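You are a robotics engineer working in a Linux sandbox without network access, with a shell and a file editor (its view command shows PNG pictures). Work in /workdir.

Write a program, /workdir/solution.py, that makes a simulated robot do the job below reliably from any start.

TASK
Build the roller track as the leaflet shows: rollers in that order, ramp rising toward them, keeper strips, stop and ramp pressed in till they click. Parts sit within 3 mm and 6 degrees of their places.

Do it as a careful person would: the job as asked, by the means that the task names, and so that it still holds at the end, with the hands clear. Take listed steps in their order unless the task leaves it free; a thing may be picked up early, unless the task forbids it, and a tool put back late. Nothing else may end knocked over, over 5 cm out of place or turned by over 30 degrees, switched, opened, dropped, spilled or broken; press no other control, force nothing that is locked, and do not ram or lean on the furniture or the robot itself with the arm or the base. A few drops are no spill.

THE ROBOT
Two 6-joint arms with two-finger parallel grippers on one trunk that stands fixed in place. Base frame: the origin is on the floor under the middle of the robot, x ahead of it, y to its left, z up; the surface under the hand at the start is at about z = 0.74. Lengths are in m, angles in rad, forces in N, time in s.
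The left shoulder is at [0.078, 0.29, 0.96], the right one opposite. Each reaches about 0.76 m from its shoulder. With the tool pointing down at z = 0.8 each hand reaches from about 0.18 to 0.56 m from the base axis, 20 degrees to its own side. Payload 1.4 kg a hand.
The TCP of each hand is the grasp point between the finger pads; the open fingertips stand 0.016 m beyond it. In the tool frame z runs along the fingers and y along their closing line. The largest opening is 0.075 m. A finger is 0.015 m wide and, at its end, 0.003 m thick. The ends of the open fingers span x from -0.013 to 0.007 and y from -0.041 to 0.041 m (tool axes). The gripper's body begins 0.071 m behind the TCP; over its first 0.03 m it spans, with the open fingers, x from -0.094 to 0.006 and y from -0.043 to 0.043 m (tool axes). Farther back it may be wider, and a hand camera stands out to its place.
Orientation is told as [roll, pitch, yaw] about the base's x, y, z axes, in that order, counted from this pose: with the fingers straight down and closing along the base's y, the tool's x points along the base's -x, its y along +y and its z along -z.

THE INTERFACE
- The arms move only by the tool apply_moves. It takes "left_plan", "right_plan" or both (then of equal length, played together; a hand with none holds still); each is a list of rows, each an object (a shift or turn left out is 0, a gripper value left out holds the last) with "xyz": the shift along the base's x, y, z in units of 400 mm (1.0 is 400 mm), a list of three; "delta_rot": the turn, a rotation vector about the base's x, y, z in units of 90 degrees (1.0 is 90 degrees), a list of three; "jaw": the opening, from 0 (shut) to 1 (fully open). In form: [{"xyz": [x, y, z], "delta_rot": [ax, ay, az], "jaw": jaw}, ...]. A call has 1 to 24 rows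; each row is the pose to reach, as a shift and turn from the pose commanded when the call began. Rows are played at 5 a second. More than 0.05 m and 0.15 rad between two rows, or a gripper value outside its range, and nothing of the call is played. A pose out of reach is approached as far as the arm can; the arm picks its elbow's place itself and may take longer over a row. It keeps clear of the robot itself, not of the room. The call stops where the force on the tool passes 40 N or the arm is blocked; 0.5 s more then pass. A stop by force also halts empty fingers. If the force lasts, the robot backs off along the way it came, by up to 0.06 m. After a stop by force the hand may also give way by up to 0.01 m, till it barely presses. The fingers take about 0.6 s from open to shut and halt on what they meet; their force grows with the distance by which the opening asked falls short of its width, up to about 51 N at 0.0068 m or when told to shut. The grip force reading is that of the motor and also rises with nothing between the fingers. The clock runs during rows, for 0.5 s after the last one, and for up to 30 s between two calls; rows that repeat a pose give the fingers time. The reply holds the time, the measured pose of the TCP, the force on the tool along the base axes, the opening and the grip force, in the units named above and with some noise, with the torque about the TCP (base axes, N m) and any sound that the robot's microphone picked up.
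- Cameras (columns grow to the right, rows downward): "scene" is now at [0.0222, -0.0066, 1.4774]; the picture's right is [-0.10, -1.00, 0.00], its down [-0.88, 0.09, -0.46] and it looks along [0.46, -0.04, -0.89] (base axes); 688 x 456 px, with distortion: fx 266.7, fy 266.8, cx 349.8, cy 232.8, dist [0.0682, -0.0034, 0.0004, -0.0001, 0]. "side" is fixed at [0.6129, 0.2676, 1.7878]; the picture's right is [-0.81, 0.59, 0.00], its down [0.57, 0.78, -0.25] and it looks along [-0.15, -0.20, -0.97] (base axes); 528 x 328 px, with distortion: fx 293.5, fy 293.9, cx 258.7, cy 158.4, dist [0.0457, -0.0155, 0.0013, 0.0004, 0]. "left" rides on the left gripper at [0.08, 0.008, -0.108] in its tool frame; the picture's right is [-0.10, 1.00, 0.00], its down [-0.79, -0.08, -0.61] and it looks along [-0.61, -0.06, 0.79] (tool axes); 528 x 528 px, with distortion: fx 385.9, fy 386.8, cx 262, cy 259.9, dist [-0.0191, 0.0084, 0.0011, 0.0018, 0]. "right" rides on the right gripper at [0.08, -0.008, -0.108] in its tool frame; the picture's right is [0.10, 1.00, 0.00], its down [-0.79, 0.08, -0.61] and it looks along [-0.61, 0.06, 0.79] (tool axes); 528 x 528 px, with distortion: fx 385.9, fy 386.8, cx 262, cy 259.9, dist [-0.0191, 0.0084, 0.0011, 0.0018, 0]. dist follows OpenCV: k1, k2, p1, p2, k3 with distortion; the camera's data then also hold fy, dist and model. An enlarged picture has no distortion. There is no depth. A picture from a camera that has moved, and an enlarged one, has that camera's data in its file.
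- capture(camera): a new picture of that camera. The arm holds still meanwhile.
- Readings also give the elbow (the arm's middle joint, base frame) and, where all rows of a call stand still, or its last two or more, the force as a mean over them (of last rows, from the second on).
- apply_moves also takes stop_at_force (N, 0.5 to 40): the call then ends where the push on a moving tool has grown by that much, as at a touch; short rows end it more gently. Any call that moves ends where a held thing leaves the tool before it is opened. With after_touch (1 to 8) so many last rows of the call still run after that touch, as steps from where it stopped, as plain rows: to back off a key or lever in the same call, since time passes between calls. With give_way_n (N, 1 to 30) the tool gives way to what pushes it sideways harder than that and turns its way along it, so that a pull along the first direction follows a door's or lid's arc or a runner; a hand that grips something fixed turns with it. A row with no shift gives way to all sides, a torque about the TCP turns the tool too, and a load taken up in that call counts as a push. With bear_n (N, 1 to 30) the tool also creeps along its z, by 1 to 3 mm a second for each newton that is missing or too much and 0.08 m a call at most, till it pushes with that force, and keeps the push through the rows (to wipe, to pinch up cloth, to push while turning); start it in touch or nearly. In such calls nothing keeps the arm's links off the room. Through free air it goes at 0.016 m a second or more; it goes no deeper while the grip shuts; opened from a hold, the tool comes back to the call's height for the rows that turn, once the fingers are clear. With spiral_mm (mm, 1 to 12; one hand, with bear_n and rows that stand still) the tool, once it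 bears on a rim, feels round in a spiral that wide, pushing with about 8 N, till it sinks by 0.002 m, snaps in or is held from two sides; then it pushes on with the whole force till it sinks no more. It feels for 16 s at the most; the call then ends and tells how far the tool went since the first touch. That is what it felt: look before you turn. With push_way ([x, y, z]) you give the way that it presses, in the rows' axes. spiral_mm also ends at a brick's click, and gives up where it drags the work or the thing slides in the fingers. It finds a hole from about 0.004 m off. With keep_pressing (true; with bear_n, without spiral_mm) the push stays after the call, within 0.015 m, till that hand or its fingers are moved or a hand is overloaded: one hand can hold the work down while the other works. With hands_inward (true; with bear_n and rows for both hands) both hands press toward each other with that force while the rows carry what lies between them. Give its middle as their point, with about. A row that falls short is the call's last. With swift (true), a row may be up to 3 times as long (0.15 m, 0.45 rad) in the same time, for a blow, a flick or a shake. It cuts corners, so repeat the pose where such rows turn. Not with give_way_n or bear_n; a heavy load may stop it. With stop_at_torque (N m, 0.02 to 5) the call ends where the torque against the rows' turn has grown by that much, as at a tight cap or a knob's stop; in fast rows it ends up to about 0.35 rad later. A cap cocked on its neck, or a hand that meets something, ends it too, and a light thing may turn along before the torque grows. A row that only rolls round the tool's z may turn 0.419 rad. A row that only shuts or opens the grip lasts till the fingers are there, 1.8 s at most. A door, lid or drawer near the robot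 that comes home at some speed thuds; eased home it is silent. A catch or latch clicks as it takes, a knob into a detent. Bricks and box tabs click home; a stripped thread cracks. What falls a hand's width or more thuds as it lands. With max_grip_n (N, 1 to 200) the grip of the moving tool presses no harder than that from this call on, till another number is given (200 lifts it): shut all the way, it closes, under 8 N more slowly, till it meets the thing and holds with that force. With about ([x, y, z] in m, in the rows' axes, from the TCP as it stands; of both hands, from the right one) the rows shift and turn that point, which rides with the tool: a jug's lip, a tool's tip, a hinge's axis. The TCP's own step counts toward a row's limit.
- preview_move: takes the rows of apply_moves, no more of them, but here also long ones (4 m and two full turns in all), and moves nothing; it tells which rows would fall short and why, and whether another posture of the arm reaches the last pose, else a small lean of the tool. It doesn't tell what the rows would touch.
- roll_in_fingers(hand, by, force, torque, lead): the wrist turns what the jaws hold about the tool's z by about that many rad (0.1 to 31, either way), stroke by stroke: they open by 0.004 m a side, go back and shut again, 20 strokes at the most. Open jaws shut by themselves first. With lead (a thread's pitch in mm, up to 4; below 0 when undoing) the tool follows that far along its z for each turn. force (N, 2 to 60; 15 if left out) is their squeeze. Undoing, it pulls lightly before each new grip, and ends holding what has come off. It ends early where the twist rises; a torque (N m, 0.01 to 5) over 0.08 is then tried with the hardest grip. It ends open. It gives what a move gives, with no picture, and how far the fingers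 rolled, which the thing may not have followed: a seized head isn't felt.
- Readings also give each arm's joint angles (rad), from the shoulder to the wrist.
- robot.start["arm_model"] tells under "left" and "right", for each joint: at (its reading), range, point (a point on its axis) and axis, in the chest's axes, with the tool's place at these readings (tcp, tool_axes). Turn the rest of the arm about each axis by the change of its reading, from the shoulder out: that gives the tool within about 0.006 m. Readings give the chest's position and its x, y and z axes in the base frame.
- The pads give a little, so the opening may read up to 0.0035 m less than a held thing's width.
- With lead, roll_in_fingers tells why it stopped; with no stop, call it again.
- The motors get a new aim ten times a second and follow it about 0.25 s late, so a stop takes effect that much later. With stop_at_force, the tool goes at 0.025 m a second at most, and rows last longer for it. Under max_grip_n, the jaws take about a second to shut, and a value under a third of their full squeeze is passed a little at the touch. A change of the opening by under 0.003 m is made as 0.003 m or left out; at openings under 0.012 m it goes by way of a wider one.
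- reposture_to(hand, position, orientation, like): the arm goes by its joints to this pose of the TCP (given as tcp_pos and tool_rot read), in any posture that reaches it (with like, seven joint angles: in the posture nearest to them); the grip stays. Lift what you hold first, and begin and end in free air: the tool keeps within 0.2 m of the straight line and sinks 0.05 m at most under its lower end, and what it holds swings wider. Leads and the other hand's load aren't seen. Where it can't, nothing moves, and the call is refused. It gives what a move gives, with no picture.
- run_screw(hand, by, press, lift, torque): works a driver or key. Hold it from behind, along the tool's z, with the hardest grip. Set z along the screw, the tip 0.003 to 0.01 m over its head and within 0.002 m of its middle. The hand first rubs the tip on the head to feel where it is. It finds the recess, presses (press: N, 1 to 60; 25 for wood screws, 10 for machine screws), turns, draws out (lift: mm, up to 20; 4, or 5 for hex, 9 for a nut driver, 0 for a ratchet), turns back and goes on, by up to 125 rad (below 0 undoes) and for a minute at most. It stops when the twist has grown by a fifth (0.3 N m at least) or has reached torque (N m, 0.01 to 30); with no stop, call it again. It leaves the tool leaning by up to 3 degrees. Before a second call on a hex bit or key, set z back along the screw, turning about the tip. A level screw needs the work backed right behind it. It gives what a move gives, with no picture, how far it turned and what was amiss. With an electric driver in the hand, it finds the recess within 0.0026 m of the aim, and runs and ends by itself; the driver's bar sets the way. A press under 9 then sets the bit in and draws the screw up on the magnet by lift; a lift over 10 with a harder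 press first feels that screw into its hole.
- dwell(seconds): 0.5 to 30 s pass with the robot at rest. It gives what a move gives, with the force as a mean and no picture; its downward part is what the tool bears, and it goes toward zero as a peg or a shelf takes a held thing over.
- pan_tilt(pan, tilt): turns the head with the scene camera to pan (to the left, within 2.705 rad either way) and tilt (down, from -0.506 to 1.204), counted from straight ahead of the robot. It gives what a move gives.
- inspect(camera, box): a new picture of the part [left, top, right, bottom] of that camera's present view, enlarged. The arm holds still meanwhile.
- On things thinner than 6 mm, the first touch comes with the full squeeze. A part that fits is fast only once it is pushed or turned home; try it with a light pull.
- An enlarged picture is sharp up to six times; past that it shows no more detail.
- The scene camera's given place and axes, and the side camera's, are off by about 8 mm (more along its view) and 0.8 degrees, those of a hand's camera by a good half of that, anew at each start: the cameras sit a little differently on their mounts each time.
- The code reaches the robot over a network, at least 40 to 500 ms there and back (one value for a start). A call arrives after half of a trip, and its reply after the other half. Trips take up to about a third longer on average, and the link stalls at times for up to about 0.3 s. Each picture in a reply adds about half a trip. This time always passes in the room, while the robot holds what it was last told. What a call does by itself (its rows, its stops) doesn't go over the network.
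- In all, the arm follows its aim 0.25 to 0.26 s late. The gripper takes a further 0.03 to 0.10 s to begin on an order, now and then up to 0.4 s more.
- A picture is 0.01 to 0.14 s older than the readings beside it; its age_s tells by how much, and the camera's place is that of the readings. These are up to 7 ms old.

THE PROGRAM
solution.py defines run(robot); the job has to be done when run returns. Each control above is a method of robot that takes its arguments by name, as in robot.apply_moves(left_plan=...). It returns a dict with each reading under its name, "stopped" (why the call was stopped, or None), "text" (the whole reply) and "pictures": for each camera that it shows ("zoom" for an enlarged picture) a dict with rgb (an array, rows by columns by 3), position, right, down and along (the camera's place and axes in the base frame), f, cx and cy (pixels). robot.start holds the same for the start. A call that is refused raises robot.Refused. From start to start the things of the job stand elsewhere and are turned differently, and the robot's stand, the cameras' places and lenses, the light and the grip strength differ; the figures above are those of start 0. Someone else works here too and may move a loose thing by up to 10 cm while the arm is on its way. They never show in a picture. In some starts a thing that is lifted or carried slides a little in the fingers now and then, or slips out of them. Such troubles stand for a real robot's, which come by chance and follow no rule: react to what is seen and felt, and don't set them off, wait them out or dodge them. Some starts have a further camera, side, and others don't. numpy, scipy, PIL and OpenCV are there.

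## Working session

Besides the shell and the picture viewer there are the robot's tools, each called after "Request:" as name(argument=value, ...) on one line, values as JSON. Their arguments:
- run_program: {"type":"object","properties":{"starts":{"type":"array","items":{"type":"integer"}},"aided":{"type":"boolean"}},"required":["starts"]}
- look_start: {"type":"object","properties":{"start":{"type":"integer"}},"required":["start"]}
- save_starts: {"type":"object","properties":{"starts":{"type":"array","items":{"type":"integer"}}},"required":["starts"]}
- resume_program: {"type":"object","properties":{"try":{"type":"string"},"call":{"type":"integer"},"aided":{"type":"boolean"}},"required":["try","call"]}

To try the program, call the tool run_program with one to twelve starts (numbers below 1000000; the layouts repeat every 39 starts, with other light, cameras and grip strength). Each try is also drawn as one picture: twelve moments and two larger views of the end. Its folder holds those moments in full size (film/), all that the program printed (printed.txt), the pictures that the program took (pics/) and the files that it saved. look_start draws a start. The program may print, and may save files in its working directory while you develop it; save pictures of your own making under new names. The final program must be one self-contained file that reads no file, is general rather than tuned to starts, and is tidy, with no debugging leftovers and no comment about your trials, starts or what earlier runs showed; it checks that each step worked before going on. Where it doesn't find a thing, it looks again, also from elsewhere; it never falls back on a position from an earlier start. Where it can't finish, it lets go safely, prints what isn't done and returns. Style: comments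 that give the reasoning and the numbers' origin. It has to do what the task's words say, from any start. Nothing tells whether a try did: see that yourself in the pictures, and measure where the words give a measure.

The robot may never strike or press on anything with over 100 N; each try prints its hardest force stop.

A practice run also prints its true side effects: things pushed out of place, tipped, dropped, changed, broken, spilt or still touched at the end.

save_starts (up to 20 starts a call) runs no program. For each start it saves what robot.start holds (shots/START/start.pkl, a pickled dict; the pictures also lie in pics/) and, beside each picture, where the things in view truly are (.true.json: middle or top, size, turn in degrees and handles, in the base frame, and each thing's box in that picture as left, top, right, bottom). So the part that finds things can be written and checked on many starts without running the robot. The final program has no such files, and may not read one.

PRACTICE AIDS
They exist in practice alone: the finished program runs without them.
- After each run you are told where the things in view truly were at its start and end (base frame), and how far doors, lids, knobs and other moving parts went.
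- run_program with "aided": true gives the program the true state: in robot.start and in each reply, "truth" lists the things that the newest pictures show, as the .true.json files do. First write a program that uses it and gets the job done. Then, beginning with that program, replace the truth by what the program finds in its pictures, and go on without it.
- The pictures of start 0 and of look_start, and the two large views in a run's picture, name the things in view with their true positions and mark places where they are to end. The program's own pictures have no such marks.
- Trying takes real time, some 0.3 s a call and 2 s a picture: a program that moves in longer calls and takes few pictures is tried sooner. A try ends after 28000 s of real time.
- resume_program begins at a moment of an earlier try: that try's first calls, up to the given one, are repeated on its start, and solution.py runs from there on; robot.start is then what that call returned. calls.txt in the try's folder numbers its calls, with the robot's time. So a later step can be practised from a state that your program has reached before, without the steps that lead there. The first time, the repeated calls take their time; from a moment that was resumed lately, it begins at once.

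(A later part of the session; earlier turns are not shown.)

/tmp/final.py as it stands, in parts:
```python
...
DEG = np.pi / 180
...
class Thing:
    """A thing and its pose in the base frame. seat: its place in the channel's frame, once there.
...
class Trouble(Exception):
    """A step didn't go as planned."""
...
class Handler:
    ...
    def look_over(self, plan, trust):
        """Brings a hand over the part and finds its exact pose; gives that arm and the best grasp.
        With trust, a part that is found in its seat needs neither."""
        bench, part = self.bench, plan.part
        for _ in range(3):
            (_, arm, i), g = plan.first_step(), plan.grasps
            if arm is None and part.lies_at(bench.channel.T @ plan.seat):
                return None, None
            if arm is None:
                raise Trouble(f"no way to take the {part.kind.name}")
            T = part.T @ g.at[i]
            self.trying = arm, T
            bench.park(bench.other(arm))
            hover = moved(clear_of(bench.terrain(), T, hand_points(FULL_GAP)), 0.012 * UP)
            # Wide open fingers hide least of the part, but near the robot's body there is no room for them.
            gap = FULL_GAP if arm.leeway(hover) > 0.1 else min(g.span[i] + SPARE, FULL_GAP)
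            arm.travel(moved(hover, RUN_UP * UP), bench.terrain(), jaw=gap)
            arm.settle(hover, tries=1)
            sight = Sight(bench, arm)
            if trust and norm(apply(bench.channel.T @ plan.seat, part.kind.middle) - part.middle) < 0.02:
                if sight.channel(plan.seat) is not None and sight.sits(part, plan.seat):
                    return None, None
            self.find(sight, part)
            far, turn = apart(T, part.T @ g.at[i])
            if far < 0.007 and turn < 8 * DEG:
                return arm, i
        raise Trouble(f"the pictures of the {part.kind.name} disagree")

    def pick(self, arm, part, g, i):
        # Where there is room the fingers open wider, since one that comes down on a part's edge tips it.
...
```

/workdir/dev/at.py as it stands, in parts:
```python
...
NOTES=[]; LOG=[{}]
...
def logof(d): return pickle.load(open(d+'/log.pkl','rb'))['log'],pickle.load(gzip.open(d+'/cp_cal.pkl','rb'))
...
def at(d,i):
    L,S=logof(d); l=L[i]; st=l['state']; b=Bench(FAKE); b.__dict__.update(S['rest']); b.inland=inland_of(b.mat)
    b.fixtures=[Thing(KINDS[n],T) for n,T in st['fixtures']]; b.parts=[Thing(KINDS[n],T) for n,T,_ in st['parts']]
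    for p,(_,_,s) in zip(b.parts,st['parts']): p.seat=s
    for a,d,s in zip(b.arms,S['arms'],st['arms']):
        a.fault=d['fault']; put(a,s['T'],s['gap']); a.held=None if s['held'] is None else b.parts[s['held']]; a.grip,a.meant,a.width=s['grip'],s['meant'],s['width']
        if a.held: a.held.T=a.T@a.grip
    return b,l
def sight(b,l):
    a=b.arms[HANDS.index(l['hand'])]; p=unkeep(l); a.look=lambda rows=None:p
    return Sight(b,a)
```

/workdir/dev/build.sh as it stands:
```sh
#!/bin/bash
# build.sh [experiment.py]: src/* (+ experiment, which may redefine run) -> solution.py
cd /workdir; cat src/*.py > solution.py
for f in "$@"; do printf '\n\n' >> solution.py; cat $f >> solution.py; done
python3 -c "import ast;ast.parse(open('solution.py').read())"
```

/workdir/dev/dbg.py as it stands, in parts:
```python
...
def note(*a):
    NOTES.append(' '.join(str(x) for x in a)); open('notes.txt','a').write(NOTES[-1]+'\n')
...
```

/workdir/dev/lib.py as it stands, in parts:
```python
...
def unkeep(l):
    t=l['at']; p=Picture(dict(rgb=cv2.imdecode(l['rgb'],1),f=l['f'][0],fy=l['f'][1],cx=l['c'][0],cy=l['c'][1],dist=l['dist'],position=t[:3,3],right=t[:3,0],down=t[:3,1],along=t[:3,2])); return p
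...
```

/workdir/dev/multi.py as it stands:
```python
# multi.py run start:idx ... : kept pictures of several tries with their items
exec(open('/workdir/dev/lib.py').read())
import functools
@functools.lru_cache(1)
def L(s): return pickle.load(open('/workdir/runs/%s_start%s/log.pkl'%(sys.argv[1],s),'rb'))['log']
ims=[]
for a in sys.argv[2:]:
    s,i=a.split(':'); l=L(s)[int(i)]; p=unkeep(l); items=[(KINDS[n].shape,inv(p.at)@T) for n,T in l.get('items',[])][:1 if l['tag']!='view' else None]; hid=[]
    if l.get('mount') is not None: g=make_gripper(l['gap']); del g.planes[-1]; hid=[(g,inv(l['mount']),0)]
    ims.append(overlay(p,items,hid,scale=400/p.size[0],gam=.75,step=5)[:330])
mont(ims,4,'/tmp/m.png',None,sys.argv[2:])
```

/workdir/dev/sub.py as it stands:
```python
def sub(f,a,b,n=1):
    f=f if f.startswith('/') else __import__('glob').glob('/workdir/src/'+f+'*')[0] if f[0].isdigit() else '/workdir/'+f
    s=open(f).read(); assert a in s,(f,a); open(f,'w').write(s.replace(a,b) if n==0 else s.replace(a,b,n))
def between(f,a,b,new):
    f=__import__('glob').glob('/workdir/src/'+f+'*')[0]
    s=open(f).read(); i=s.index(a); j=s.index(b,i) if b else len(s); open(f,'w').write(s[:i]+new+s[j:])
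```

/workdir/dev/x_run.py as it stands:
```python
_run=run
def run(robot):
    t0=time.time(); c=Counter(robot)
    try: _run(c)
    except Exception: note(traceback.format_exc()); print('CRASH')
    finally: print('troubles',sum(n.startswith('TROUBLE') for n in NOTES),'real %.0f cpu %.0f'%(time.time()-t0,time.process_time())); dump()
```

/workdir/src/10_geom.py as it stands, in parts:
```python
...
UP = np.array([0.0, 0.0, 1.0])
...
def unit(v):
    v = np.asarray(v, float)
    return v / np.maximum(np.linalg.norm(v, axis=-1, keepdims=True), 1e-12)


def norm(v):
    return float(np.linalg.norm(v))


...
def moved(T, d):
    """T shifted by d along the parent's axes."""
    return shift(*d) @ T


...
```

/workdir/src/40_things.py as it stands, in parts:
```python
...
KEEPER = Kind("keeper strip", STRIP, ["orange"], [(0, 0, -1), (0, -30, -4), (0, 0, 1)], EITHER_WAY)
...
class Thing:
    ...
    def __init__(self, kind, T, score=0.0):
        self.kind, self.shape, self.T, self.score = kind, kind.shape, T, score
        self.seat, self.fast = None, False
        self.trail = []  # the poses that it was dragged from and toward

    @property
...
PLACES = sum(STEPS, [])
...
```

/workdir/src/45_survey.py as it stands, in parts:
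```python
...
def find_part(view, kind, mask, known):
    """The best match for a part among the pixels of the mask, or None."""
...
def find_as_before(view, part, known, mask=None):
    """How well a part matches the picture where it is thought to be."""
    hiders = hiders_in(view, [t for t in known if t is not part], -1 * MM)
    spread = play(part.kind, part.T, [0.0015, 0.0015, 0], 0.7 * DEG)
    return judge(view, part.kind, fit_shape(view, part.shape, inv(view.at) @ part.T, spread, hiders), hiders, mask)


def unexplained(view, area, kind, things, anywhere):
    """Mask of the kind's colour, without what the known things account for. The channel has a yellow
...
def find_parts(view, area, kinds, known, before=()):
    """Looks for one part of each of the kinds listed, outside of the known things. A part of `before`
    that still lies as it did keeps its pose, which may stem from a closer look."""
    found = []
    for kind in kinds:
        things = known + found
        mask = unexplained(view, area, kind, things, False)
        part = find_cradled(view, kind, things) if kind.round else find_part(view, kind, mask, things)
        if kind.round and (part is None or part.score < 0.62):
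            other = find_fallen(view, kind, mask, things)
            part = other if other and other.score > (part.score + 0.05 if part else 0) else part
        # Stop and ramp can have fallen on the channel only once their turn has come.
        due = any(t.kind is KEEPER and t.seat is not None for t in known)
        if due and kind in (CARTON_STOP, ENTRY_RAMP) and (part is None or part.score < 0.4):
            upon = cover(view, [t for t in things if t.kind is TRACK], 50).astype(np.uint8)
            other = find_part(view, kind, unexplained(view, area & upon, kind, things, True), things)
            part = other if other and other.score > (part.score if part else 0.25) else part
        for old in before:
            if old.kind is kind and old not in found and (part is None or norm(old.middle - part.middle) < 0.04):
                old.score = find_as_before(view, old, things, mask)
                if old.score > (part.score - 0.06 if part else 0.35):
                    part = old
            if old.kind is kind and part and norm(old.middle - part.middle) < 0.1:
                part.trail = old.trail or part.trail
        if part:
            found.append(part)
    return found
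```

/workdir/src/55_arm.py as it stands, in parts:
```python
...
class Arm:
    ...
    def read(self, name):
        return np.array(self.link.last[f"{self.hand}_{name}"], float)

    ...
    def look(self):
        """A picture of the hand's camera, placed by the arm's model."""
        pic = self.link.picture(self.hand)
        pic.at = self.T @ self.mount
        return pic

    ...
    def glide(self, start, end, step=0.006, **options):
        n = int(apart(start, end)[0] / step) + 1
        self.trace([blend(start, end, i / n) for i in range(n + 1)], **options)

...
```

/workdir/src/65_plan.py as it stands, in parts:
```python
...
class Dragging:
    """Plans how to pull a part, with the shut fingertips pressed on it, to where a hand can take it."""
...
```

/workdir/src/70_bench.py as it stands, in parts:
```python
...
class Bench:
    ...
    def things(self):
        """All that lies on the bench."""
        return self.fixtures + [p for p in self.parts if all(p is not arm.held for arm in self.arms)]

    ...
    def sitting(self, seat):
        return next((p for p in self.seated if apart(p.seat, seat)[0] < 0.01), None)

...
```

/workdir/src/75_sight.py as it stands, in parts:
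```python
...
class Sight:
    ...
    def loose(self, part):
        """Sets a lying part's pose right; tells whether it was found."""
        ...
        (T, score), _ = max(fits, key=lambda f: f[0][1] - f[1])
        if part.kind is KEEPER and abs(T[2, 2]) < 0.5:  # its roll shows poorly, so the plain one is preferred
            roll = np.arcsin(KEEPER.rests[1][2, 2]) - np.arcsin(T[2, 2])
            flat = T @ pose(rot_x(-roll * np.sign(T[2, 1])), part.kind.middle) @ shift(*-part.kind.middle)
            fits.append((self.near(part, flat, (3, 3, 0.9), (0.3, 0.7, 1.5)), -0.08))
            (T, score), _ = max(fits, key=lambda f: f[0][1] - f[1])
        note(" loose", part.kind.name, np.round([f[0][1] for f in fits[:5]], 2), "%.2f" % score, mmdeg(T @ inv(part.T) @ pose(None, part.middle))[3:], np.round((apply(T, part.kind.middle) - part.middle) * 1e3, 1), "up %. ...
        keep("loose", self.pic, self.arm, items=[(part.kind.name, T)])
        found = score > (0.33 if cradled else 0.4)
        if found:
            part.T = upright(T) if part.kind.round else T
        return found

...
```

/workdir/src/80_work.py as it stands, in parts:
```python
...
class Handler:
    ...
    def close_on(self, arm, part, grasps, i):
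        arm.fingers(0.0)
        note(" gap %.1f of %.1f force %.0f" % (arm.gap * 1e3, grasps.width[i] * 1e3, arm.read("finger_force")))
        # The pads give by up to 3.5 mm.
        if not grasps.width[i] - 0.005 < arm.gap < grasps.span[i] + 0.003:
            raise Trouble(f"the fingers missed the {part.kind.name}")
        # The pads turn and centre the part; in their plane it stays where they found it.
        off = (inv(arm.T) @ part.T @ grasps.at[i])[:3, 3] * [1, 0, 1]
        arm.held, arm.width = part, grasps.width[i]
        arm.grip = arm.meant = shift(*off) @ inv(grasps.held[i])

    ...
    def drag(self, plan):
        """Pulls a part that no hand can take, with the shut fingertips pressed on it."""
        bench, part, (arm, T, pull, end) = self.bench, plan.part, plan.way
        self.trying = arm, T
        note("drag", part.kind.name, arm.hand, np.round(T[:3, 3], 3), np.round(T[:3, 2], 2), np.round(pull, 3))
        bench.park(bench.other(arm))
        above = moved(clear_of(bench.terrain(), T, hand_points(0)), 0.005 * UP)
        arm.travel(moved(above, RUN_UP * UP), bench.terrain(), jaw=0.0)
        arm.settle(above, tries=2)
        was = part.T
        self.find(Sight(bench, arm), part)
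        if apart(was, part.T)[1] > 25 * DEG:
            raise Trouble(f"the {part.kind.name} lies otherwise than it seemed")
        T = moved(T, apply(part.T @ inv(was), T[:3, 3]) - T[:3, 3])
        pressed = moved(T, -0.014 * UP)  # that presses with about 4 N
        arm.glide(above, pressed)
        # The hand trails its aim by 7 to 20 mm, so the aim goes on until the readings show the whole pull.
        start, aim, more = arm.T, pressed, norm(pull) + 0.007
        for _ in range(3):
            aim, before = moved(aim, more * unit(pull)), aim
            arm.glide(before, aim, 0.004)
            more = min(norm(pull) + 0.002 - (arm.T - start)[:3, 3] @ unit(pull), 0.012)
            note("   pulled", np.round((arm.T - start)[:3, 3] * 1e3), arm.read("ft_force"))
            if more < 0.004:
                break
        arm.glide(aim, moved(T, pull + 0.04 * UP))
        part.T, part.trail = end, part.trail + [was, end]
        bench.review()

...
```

```bash
cd /workdir; cat > dev/drags.py <<'E'
import re,sys,numpy as np
def vecs(x): return [np.array([float(v) for v in m.split()]) for m in re.findall(r'\[([^\]]*)\]',x)]
for d in sys.argv[1:]:
    L=open(d+'/notes.txt').read().split('\n')
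    for k,x in enumerate(L):
        if x.startswith('drag '):
            p,z,pull=vecs(x)[:3]; last=None
            for y in L[k+1:k+12]:
                if y.strip().startswith('pulled'): last=vecs(y)
                if y.startswith(('drag','pick','TROUBLE')): break
            if last is None: continue
            u=pull/np.linalg.norm(pull); n=np.cross([0,0,1],u)
            print(d[-8:],x.split()[-1][:0],'rl'['left' in x],np.round(p[:2]*1e3).astype(int),z,np.round(pull[:2]*1e3).astype(int),'got',last[0].astype(int),'along %+.0f side %+.0f'%(last[0]@u-1e3*np.linalg.norm(pull),last[0]@n),'F',last[1])
E
python3 dev/drags.py runs/054* runs/052_start20{12,21,23,35} runs/053_start3011 runs/050*| cut -c1-150
```

```text
tart3011  r [ 212 -353] [-0.34 -0.03 -0.94] [  0 -70] got [-19 -72   1] along +2 side -19 F [0.1 3.2 8.3]
tart3014  r [ 453 -232] [ 0.  0. -1.] [ 18 -18] got [ 19 -17  -1] along -0 side +1 F [-3.6  1.3  3.5]
tart3015  r [690 -19] [ 0.68  0.3  -0.67] [   0 -100] got [   4 -101    0] along +1 side +4 F [2.5 1.4 0.6]
tart3015  r [ 687 -104] [ 0.61  0.19 -0.77] [ 17 -42] got [ 23 -42   0] along +2 side +6 F [-2.3  0.   1.6]
tart3017  l [621  -2] [ 0.57 -0.3  -0.77] [32 32] got [38 32  0] along +4 side -4 F [-3.6  0.8  2.7]
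tart3017  l [643 189] [ 0.49  0.12 -0.87] [-27  65] got [-23  70   1] along +3 side -6 F [ 3.1 -2.3  1.3]
tart3020  r [ 623 -165] [ 0.27  0.21 -0.94] [-23 -10] got [-25 -10   0] along +2 side -1 F [3.6 1.  3.4]
tart2012  r [ 697 -151] [ 0.72  0.17 -0.67] [32 32] got [34 33 -5] along +2 side -1 F [-2.9 -1.5  1.6]
tart2012  l [653 141] [ 0.62 -0.17 -0.77] [71 71] got [76 69  1] along +2 side -5 F [-4.6  0.1  1.5]
tart2012  l [729 360] [ 0.64  0.06 -0.77] [-65 -27] got [-66 -28  -1] along +1 side +1 F [ 3.6  1.2 -0.7]
tart2012  l [724 178] [ 0.63 -0.12 -0.77] [  0 100] got [  0 101   0] along +1 side +0 F [-4.  -0.4  1.6]
tart2012  l [675 422] [ 0.49  0.1  -0.87] [-92  38] got [-93  41   0] along +2 side -2 F [2.8 0.8 1. ]
tart2012  r [ 705 -149] [ 0.72  0.17 -0.67] [ 27 -65] got [ 25 -67  -6] along +1 side -3 F [-4.  -0.5  2.2]
tart2012  r [ 711 -162] [ 0.73  0.15 -0.67] [ 27 -65] got [ 25 -67  -6] along +1 side -3 F [-3.9  0.3  1.6]
tart2012  r [ 717 -170] [ 0.73  0.14 -0.67] [17 42] got [16 45 -5] along +2 side +2 F [-3.9 -2.   2.4]
tart2012  r [ 724 -150] [ 0.72  0.16 -0.67] [-32 -32] got [-33 -33   0] along +1 side +0 F [ 3.   0.7 -0.7]
tart2012  r [675  -8] [ 0.67  0.32 -0.67] [ 38 -92] got [ 40 -95  -3] along +4 side +1 F [-2.3  0.5  1.5]
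tart2021  r [ 713 -142] [ 0.72  0.18 -0.67] [ 38 -92] got [ 40 -94   0] along +3 side +1 F [-4.3 -0.5  1.9]
tart2021  r [ 709 -382] [ 0.61  0.2  -0.77] [-70   0] got [-74   0  -5] along +4 side +0 F [ 3.3 -0.6 -0.1]
tart2021  r [ 702 -382] [ 0.61  0.2  -0.77] [-70   0] got [-73   1  -5] along +3 side -1 F [ 2.5 -0.2  0. ]
tart2021  l [712 206] [ 0.74 -0.11 -0.67] [-49  49] got [-50  52   1] along +3 side -1 F [ 2.5 -1.2  0.1]
tart2021  l [676  76] [ 0.7  -0.25 -0.67] [27 65] got [28 70 -4] along +5 side +1 F [-3.  -0.3  2. ]
tart2021  l [681 276] [ 0.59  0.25 -0.77] [-38  92] got [-42  92  -5] along +2 side +4 F [ 3.3 -1.8  0.1]
tart2021  l [681 277] [ 0.59  0.25 -0.77] [-38  92] got [-44  92  -5] along +2 side +6 F [ 3.4 -1.   0.2]
tart2021  l [681 277] [ 0.59  0.25 -0.77] [-38  92] got [-42  95  -5] along +4 side +3 F [ 2.6 -1.4  0. ]
tart2021  l [681 279] [ 0.59  0.25 -0.77] [-38  92] got [-45  95  -5] along +5 side +5 F [ 2.7 -0.8  0.3]
tart2021  r [ 695 -383] [ 0.5  -0.06 -0.87] [-65  27] got [-67  26  -5] along +1 side +2 F [ 2.9 -1.3  0.8]
tart2021  r [ 680 -376] [ 0.5  -0.06 -0.87] [-45   0] got [-47  -1  -5] along +2 side +1 F [ 4.  -0.1  0.3]
tart2021  r [ 669 -375] [ 0.48  0.15 -0.87] [-42  17] got [-43  19  -4] along +2 side -1 F [ 3.9 -1.   0.4]
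tart2023  r [ 731 -311] [ 0.64 -0.01 -0.77] [-49  49] got [-48  53   3] along +2 side -4 F [ 2.6 -1.   0. ]
tart2023  r [ 688 -121] [ 0.62  0.18 -0.77] [ 38 -92] got [ 38 -95  -5] along +3 side -1 F [-5.5 -0.2  2.7]
tart2023  r [ 692 -129] [ 0.62  0.17 -0.77] [ 38 -92] got [ 35 -93  -5] along -0 side -3 F [-5.3 -0.4  3. ]
tart2023  r [ 700 -153] [ 0.72  0.17 -0.67] [ 38 -92] got [ 38 -97  -6] along +5 side -2 F [-4.5  0.1  1.5]
tart2023  r [ 704 -363] [ 0.64 -0.06 -0.77] [-45   0] got [-46   0   3] along +1 side +0 F [3.3 0.1 0.3]
tart2023  l [675 -20] [ 0.66 -0.34 -0.67] [38 92] got [40 95  0] along +4 side -1 F [-4.2  0.5  2.5]
tart2023  l [715 225] [ 0.64 -0.07 -0.77] [-65 -27] got [-63 -29   0] along -1 side +3 F [3.1 0.1 0.9]
tart2035  r [683  -8] [ 0.67  0.32 -0.67] [  0 -70] got [ -2 -70  -5] along +0 side -2 F [2.7 3.2 0.1]
tart2035  r [686 -27] [ 0.68  0.3  -0.67] [  0 -70] got [ -2 -71  -5] along +1 side -2 F [ 3.   2.3 -0.7]
tart2035  l [721 130] [ 0.57 -0.48 -0.67] [  0 -45] got [  1 -48  -1] along +3 side +1 F [-3.5  1.8  2. ]
tart2035  r [ 662 -376] [ 0.48  0.15 -0.87] [-65 -27] got [-62 -29   1] along -2 side +3 F [2.8 0.  1. ]
tart3011  r [ 221 -183] [-0.56 -0.12 -0.82] [-38 -92] got [-52 -98  -1] along +11 side -11 F [1.6 2.3 5.3]
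start119  r [ 660 -331] [ 0.46  0.19 -0.87] [-45   0] got [-43  -2   1] along -2 side +2 F [ 6.2 -0.4  0.9]
start123  r [ 598 -157] [ 0.48  0.13 -0.87] [ 71 -71] got [ 75 -67   0] along +0 side +6 F [-5.   0.7  3.7]
start123  r [ 674 -215] [ 0.54  0.35 -0.77] [-100    0] got [-103    2   -6] along +3 side -2 F [ 3.6 -0.1  0.1]
start123  r [ 639 -211] [ 0.49  0.08 -0.87] [-42 -17] got [-42 -17  -1] along +0 side -0 F [ 2.8  1.5 -0.1]
start127  r [ 643 -255] [ 0.32 -0.12 -0.94] [-27 -65] got [-18 -70   1] along +1 side +10 F [3.4 0.9 1.5]
start128  r [468 -70] [ 0.  0. -1.] [ 23 -10] got [ 26 -10  -1] along +3 side +1 F [-3.9 -1.1  2.1]
```

```bash
cd /workdir; cat > /tmp/e.py <<'E'
exec(open('/workdir/dev/sub.py').read())
between('80','''        # The hand trails its aim by 7 to 20 mm''','''        arm.glide(aim, moved(T, pull + 0.04 * UP))''','''        # The hand trails its aim by 7 to 20 mm and may slip sideways as much, so the readings steer it in short stages.
        start, aim, lead, stages = arm.T, pressed, 0.008 * unit(pull), int(norm(pull) / 0.013) + 1
        for stage in range(1, stages + 3):
            goal = pull * min(stage / stages, 1)
            aim, before = moved(pressed, goal + lead), aim
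            arm.glide(before, aim, 0.004)
            miss = (goal - (arm.T - start)[:3, 3]) * [1, 1, 0]
            lead = np.clip(lead + 0.7 * miss, -0.025, 0.025)
            note("   pulled", np.round((arm.T - start)[:3, 3] * 1e3), arm.read("ft_force"), np.round(lead * 1e3))
            if stage >= stages and norm(miss) < 0.004:
                break
''')
sub('80','''        part.T, part.trail = end, part.trail + [was, end]
''','''        part.T, part.trail, part.seen_near = end, part.trail + [was, end], False
''')
sub('80','''        arm.held, arm.width = part, grasps.width[i]
''','''        arm.held, arm.width, part.seen_near = part, grasps.width[i], False
''')
sub('75','''        found = score > (0.33 if cradled else 0.4)
''','''        found, part.seen_near = score > (0.33 if cradled else 0.4), score > 0.65
''')
sub('40','''        self.seat, self.fast = None, False
''','''        self.seat, self.fast = None, False
        self.seen_near = False  # a hand's camera has seen it well in this pose
''')
sub('45','''                if old.score > (part.score - 0.06 if part else 0.35):
''','''                if old.score + 0.25 * old.seen_near > (part.score - 0.06 if part else 0.35):
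''')
E
python3 /tmp/e.py; cat > /tmp/t7.py <<'E'
exec(open('/workdir/dev/at.py').read())
d='/workdir/runs/054_start3011'
L,S=logof(d)
for i in (78,82):
    b,l=at(d,i)
    p=[p for p in b.parts if p.kind is KEEPER and p.seat is None][0]
    sight(b,l).loose(p); print(np.round(p.middle,3),p.seen_near)
    v=unkeep(L[i+1]); things=b.fixtures+b.seated
    mask=unexplained(v,b.area,KEEPER,things,False)
    print('   true pose scores %.2f'%find_as_before(v,p,things,mask), 'found %.2f'%find_part(v,KEEPER,mask,things).score)
    seat=[s for k,s in PLACES if k is KEEPER and not b.sitting(s)][0]
    NOTES.clear(); dr=Dragging(b,p,seat); print(NOTES)
    if dr.way:
        arm,T,pull,end=dr.way
        print('  ',arm.hand,np.round(T[:3,3],3),np.round(T[:3,2],2),np.round(pull,3),np.round(end[:3,3],3),np.round(end[:3,0],2))
E
python3 /tmp/t7.py; python3 dev/multi.py 054 3011:76 3011:78 3011:82 3011:84; grep -n "def checkpoint" -A25 dev/dbg.py
```

```text
[ 0.188 -0.34   0.745] True
   true pose scores 0.05 found 0.42
[' drag depth 0 41 4.1']
   right [ 0.197 -0.423  0.763] [-0.33 -0.1  -0.94] [ 0.038 -0.092  0.   ] [ 0.233 -0.431  0.742] [ 0.14 -0.99  0.01]
[ 0.188 -0.342  0.744] True
   true pose scores 0.05 found 0.43
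[' drag depth 0 38 4.3']
   right [ 0.197 -0.426  0.761] [-0.33 -0.1  -0.94] [ 0.038 -0.092  0.   ] [ 0.233 -0.433  0.741] [ 0.14 -0.99  0.  ]
25:def checkpoint(b,tag):
26-    b.link.call('dwell',seconds=0.5); n=CNT[0].n
27-    pk=lambda t:(t.kind.name,t.T,t.score,{k:v for k,v in t.__dict__.items() if k not in('kind','shape','T','score')})
28-    S=dict(n=n,arms=[dict({k:v for k,v in a.__dict__.items() if k not in('link','held')},held=b.parts.index(a.held) if a.held else None) for a in b.arms],
29-           fixtures=[pk(t) for t in b.fixtures],parts=[pk(t) for t in b.parts],rest={k:v for k,v in b.__dict__.items() if k not in('link','arms','fixtures','parts')})
30-    import gzip; pickle.dump(S,gzip.open('cp_%s.pkl'%tag,'wb',1)); note('CHECKPOINT',tag,'call',n,'t',b.link.last['time_s'])
31-def restore(robot,f):
32-    import gzip; S=pickle.load(gzip.open(f,'rb')); b=Bench(Counter(robot,S['n'])); b.__dict__.update(S['rest']); b.inland=inland_of(b.mat)
33-    def un(t): x=Thing(KINDS[t[0]],t[1],t[2]); x.__dict__.update(t[3]); return x
34-    b.fixtures=[un(t) for t in S['fixtures']]; b.parts=[un(t) for t in S['parts']]
35-    for a,d in zip(b.arms,S['arms']): a.__dict__.update(d); a.lag=LAG.copy(); a.held=None if d['held'] is None else b.parts[d['held']]
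36-    return b
37-def truth(name,near=None):
38-    T=[t for t in CNT[0].truth or [] if name in t['name']]
39-    if near is not None and T: T=[min(T,key=lambda t:norm(np.subtract(t['centre'],near)))]
40-    return [(t['centre'],t['yaw'],t['tilt']) for t in T]
41-_init=Bench.__init__
42-def _bi(b,robot): _init(b,robot); HOOK['b']=b
43-Bench.__init__=_bi
44-def state():
45-    b=HOOK.get('b')
46-    return b and dict(fixtures=[(t.kind.name,t.T) for t in b.fixtures],parts=[(t.kind.name,t.T,t.seat) for t in b.parts],
47-        arms=[dict(T=a.T,gap=a.gap,mount=a.mount,held=b.parts.index(a.held) if a.held in b.parts else None,grip=a.grip,meant=a.meant,width=a.width) for a in b.arms])
```

View /tmp/m.png

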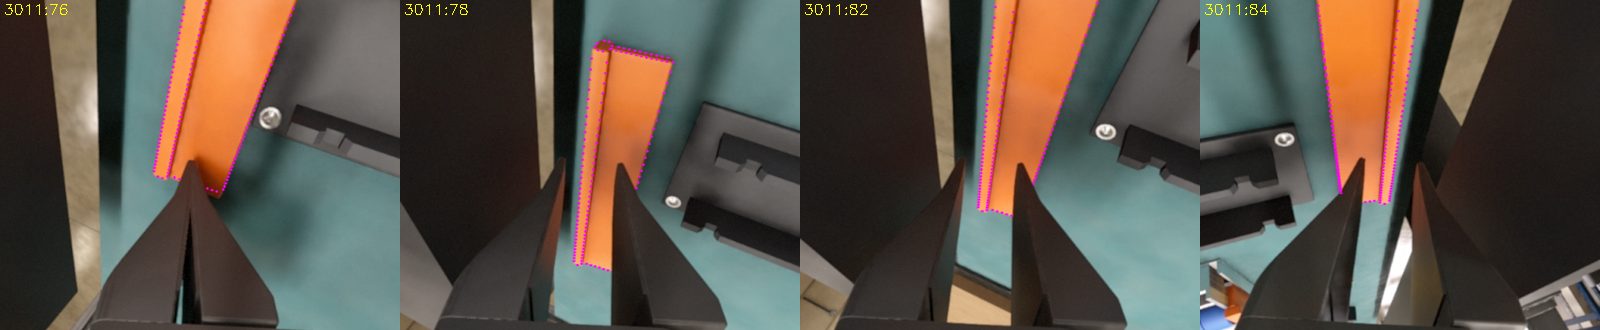

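```bash
cd /workdir; cat > /tmp/e.py <<'E'
exec(open('/workdir/dev/sub.py').read())
sub('45','''                if old.score + 0.25 * old.seen_near > (''','''                if max(old.score, 0.55 * old.seen_near) > (''')
sub('45','''    """Looks for one part of each of the kinds listed, outside of the known things. A part of `before`
    that still lies as it did keeps its pose, which may stem from a closer look."""''','''    """Looks for one part of each of the kinds listed, outside of the known things. A part of `before`
    that still lies as it did keeps its pose; if that stems from a close look, only a good match overrules it."""''')
E
python3 /tmp/e.py; grep -n "TROUBLE" -B6 -A3 runs/054_start3022/notes.txt | cut -c1-200; grep -n "TROUBLE" -B3 runs/054_start3014/notes.txt | cut -c1-200
```

```text
134-  settle right 0 [-0.5  0.2 -0.6] 0.19
135- down [-0.6 -1.7  1.2] [-0.6  1.1  0.9] open 56
136- gap 34.9 of 36.2 force 54
137- held 0.72 gap 34.9 [-2.   0.1 -0.8 -0.   0.3 -0.1]
138-   #40 held call 222
139-put away red roller [ 0.36  -0.36   0.771] 0.5
140:TROUBLE no way on for the red roller
141- channel again [0.83 0.83 0.65 0.65] [ 0.3  0.6  0.   0.  -0.   0.1]
142- review [('blu*', 0.79), ('red*', 0.61), ('kee', 0.69), ('kee', 0.8), ('kee', 0.88), ('kee', 0.83), ('red', 0.79), ('whi', 0.77), ('whi', 0.77), ('whi', 0.76), ('whi', 0.73), ('whi', 0.7), ('sto',
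143-   #41 view call 240
436- held 0.76 gap 12.0 [ 0.   0.2 -0.5  0.7  0.3 -0.3]
437-   #92 held call 608
438- channel 0.64 [-11.7  -3.5  -0.1   0.   -0.2   0.1]
439:TROUBLE the channel is not where it was
--
479-  settle right 0 [0.  0.3 0.9] 0.19
480- loose stop [-0.99 -0.9  -0.48  0.03 -0.47] 0.03 [-29.4 -96.   66.2] [-23.5  -3.9  22.8] up 88.1
481-   #98 loose call 674
482:TROUBLE the stop is not where it was
```

```bash
cd /workdir; sed -n 108,134p runs/054_start3022/notes.txt | cut -c1-200; sed -n 420,438p runs/054_start3014/notes.txt | cut -c1-200; grep -n "^drag" runs/054_start3014/notes.txt
```

```text
 held 0.65 gap 39.2 [ 0.8  0.  -0.   0.1 -0.  -0. ]
   #35 held call 190
next goal cost 0.1 [ 0.385 -0.104  0.765]
  settle right 1 [0.8 0.7 0. ] 0.30
 held 0.68 gap 39.2 [ 0.  -0.   0.1 -0.2 -0.   0.1]
   #36 held call 195
 channel 0.81 [ 0.3 -0.6 -0.1  0.2  0.1  0. ]
   sink 8 [-0.2 -0.2  7.9] [0.4 0.  0.1]
   sink 1 [-0.7  0.4  1.1] [0.6 0.5 0.6]
inserted 1 0
 channel 0.81 [ 0.2 -0.3  0.8  0.2  0.1  0.1]
 sits red roller [0.67] [-0.2 -0.3  0.7  0.   0.  -0.1]
   #37 sits call 201
SEATED red roller t 378 [([0.386, -0.103, 0.765], 90.0, 11)] [([0.386, -0.078, 0.756], -89.0, 0)]
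pick red roller right cost 1.1 [ 0.499 -0.434  0.767] w36 tip[ 0  8 -2] dir[ 0.   -0.64 -0.77] lean0
  settle right 0 [ 1.2  0.7 -1.9] 0.15
 loose red roller [0.21 0.23 0.86 0.3  0.08] 0.86 [ -25.2  -55.8 -122.2] [ 3.4 -1.6 -4.8] up 88.2
   #38 loose call 205
pick red roller right cost 0.1 [ 0.502 -0.436  0.762] w36 tip[ 0  0 -3] dir[ 0.  0. -1.] lean0
  settle right 0 [-0.4 -0.2 -1.5] 0.27
 loose red roller [0.94] 0.94 [ 0.3 -0.  -0. ] [-0.5 -1.8  0.3] up 88.6
   #39 loose call 210
  settle right 2 [0.1 0.3 1.2] 0.13
 deep [-1.4 -1.6 -1.7]
  settle right 0 [-0.1 -0.3 -0.3] 0.33
 deep [-1.1  2.8 -2.4]
  settle right 0 [-0.5  0.2 -0.6] 0.19
to left w13 tip[-52   0  30] dir[ 0.5  -0.   -0.87] lean0
  settle right 0 [-0.3  1.4  1.9] 0.68
 held 0.46 gap 7.2 [-4.7 -0.   4.5  4.2 19.9  0.3]
   #88 held call 584
  settle left 0 [ 1.4 -3.8  5.6] 1.25
 held 0.78 gap 7.2 [-1.  -0.5  3.  -1.9  9.  -0.7]
   #89 held call 589
 offered 0.72 [-1.4  1.5  0.7  0.6  0.  -0.2]
   #90 offered call 590
  settle left 2 [ 0.7 -0.8  0.6] 0.30
 in [0.1 0.5 0. ]
 gap 12.0 of 13.2 force 50
 held 0.35 gap 12.0 [-2.8 -0.2  5.  -0.8 -0.5  0.3]
   #91 held call 602
next goal cost 4.3 [ 0.422 -0.188  0.748]
  settle left 1 [ 0.7 -1.1 -0.1] 0.37
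 held 0.76 gap 12.0 [ 0.   0.2 -0.5  0.7  0.3 -0.3]
   #92 held call 608
 channel 0.64 [-11.7  -3.5  -0.1   0.   -0.2   0.1]
402:drag keeper strip right [ 0.453 -0.232  0.768] [ 0.  0. -1.] [ 0.018 -0.018  0.   ]
```

```bash
cd /workdir; sed -n 400,420p runs/054_start3014/notes.txt | cut -c1-160; python3 dev/multi.py 054 3014:84 3014:86 3014:87 3014:88
```

```text
pressed True 0.0 [([0.376, 0.022, 0.762], 86.0, 0)]
 drag depth 0 56 2.6
drag keeper strip right [ 0.453 -0.232  0.768] [ 0.  0. -1.] [ 0.018 -0.018  0.   ]
  settle right 1 [0.2 0.3 0.5] 0.22
 loose keeper strip [0.81 0.54 0.83 0.57] 0.81 [1.7 0.8 0.1] [ 1.3 -0.3 -0.1] up -0.5
   #84 loose call 554
   pulled [ 19. -17.  -1.] [-3.6  1.3  3.5]
 channel again [0.74 0.74 0.58 0.52] [-0.5 -1.4  0.  -0.   0.  -0.3]
 review [('blu*', 0.86), ('red*', 0.76), ('red*', 0.76), ('whi*', 0.79), ('whi*', 0.8), ('whi*', 0.77), ('whi*', 0.74), ('whi*', 0.73), ('kee*', 0.64), ('kee*',
   #85 view call 568
pick keeper strip right cost 17.0 [ 0.456 -0.154  0.745] w8 tip[80  3 34] dir[-0.26 -0.93 -0.25] lean0
  settle right 0 [1.8 0.7 2.6] 0.52
 loose keeper strip [0.75 0.39 0.76 0.74] 0.74 [ 0.4  0.1 -0.2] [0.6 0.2 0.7] up 7.2
   #86 loose call 573
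  settle right 1 [-0.4  0.1 -0.4] 0.29
 down [-0.1 -0.4 -1.3] [-0.7 -0.6  5.7] open 16
 gap 7.2 of 8.0 force 50
 held 0.76 gap 7.2 [-0.4  1.5  1.5 10.2 -0.1 -2.5]
   #87 held call 580
next air cost 9.8 [0.334 0.    0.874]
to left w13 tip[-52   0  30] dir[ 0.5  -0.   -0.87] lean0
```

View /tmp/m.png

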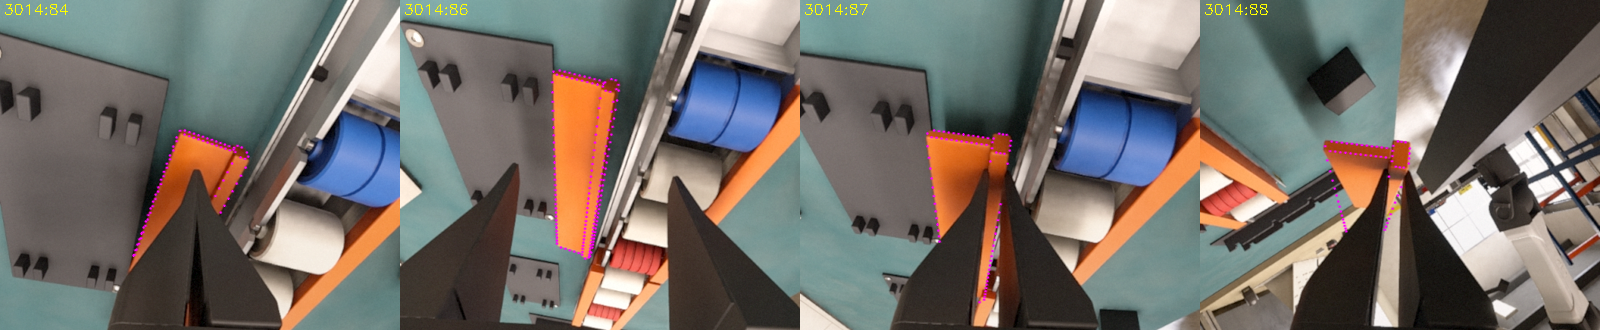

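```bash
cd /workdir; cat > /tmp/e.py <<'E'
exec(open('/workdir/dev/sub.py').read())
sub('80','''            if far < 0.007 and turn < 8 * DEG:
                return arm, i
''','''            if far < 0.007 and turn < 8 * DEG:
                return arm, i
            if turn > 25 * DEG and isinstance(plan, Detour):  # then there may be no need for one
                raise Trouble(f"the {part.kind.name} lies otherwise than it seemed")
''')
E
python3 /tmp/e.py
python3 dev/final.py dev/old/clean_c.py; dev/build.sh dev/dbg.py dev/x_run.py
```

```text
UNUSED _
UNUSED local next_stop arm
3148 lines; 0 over 120, longest 120
```

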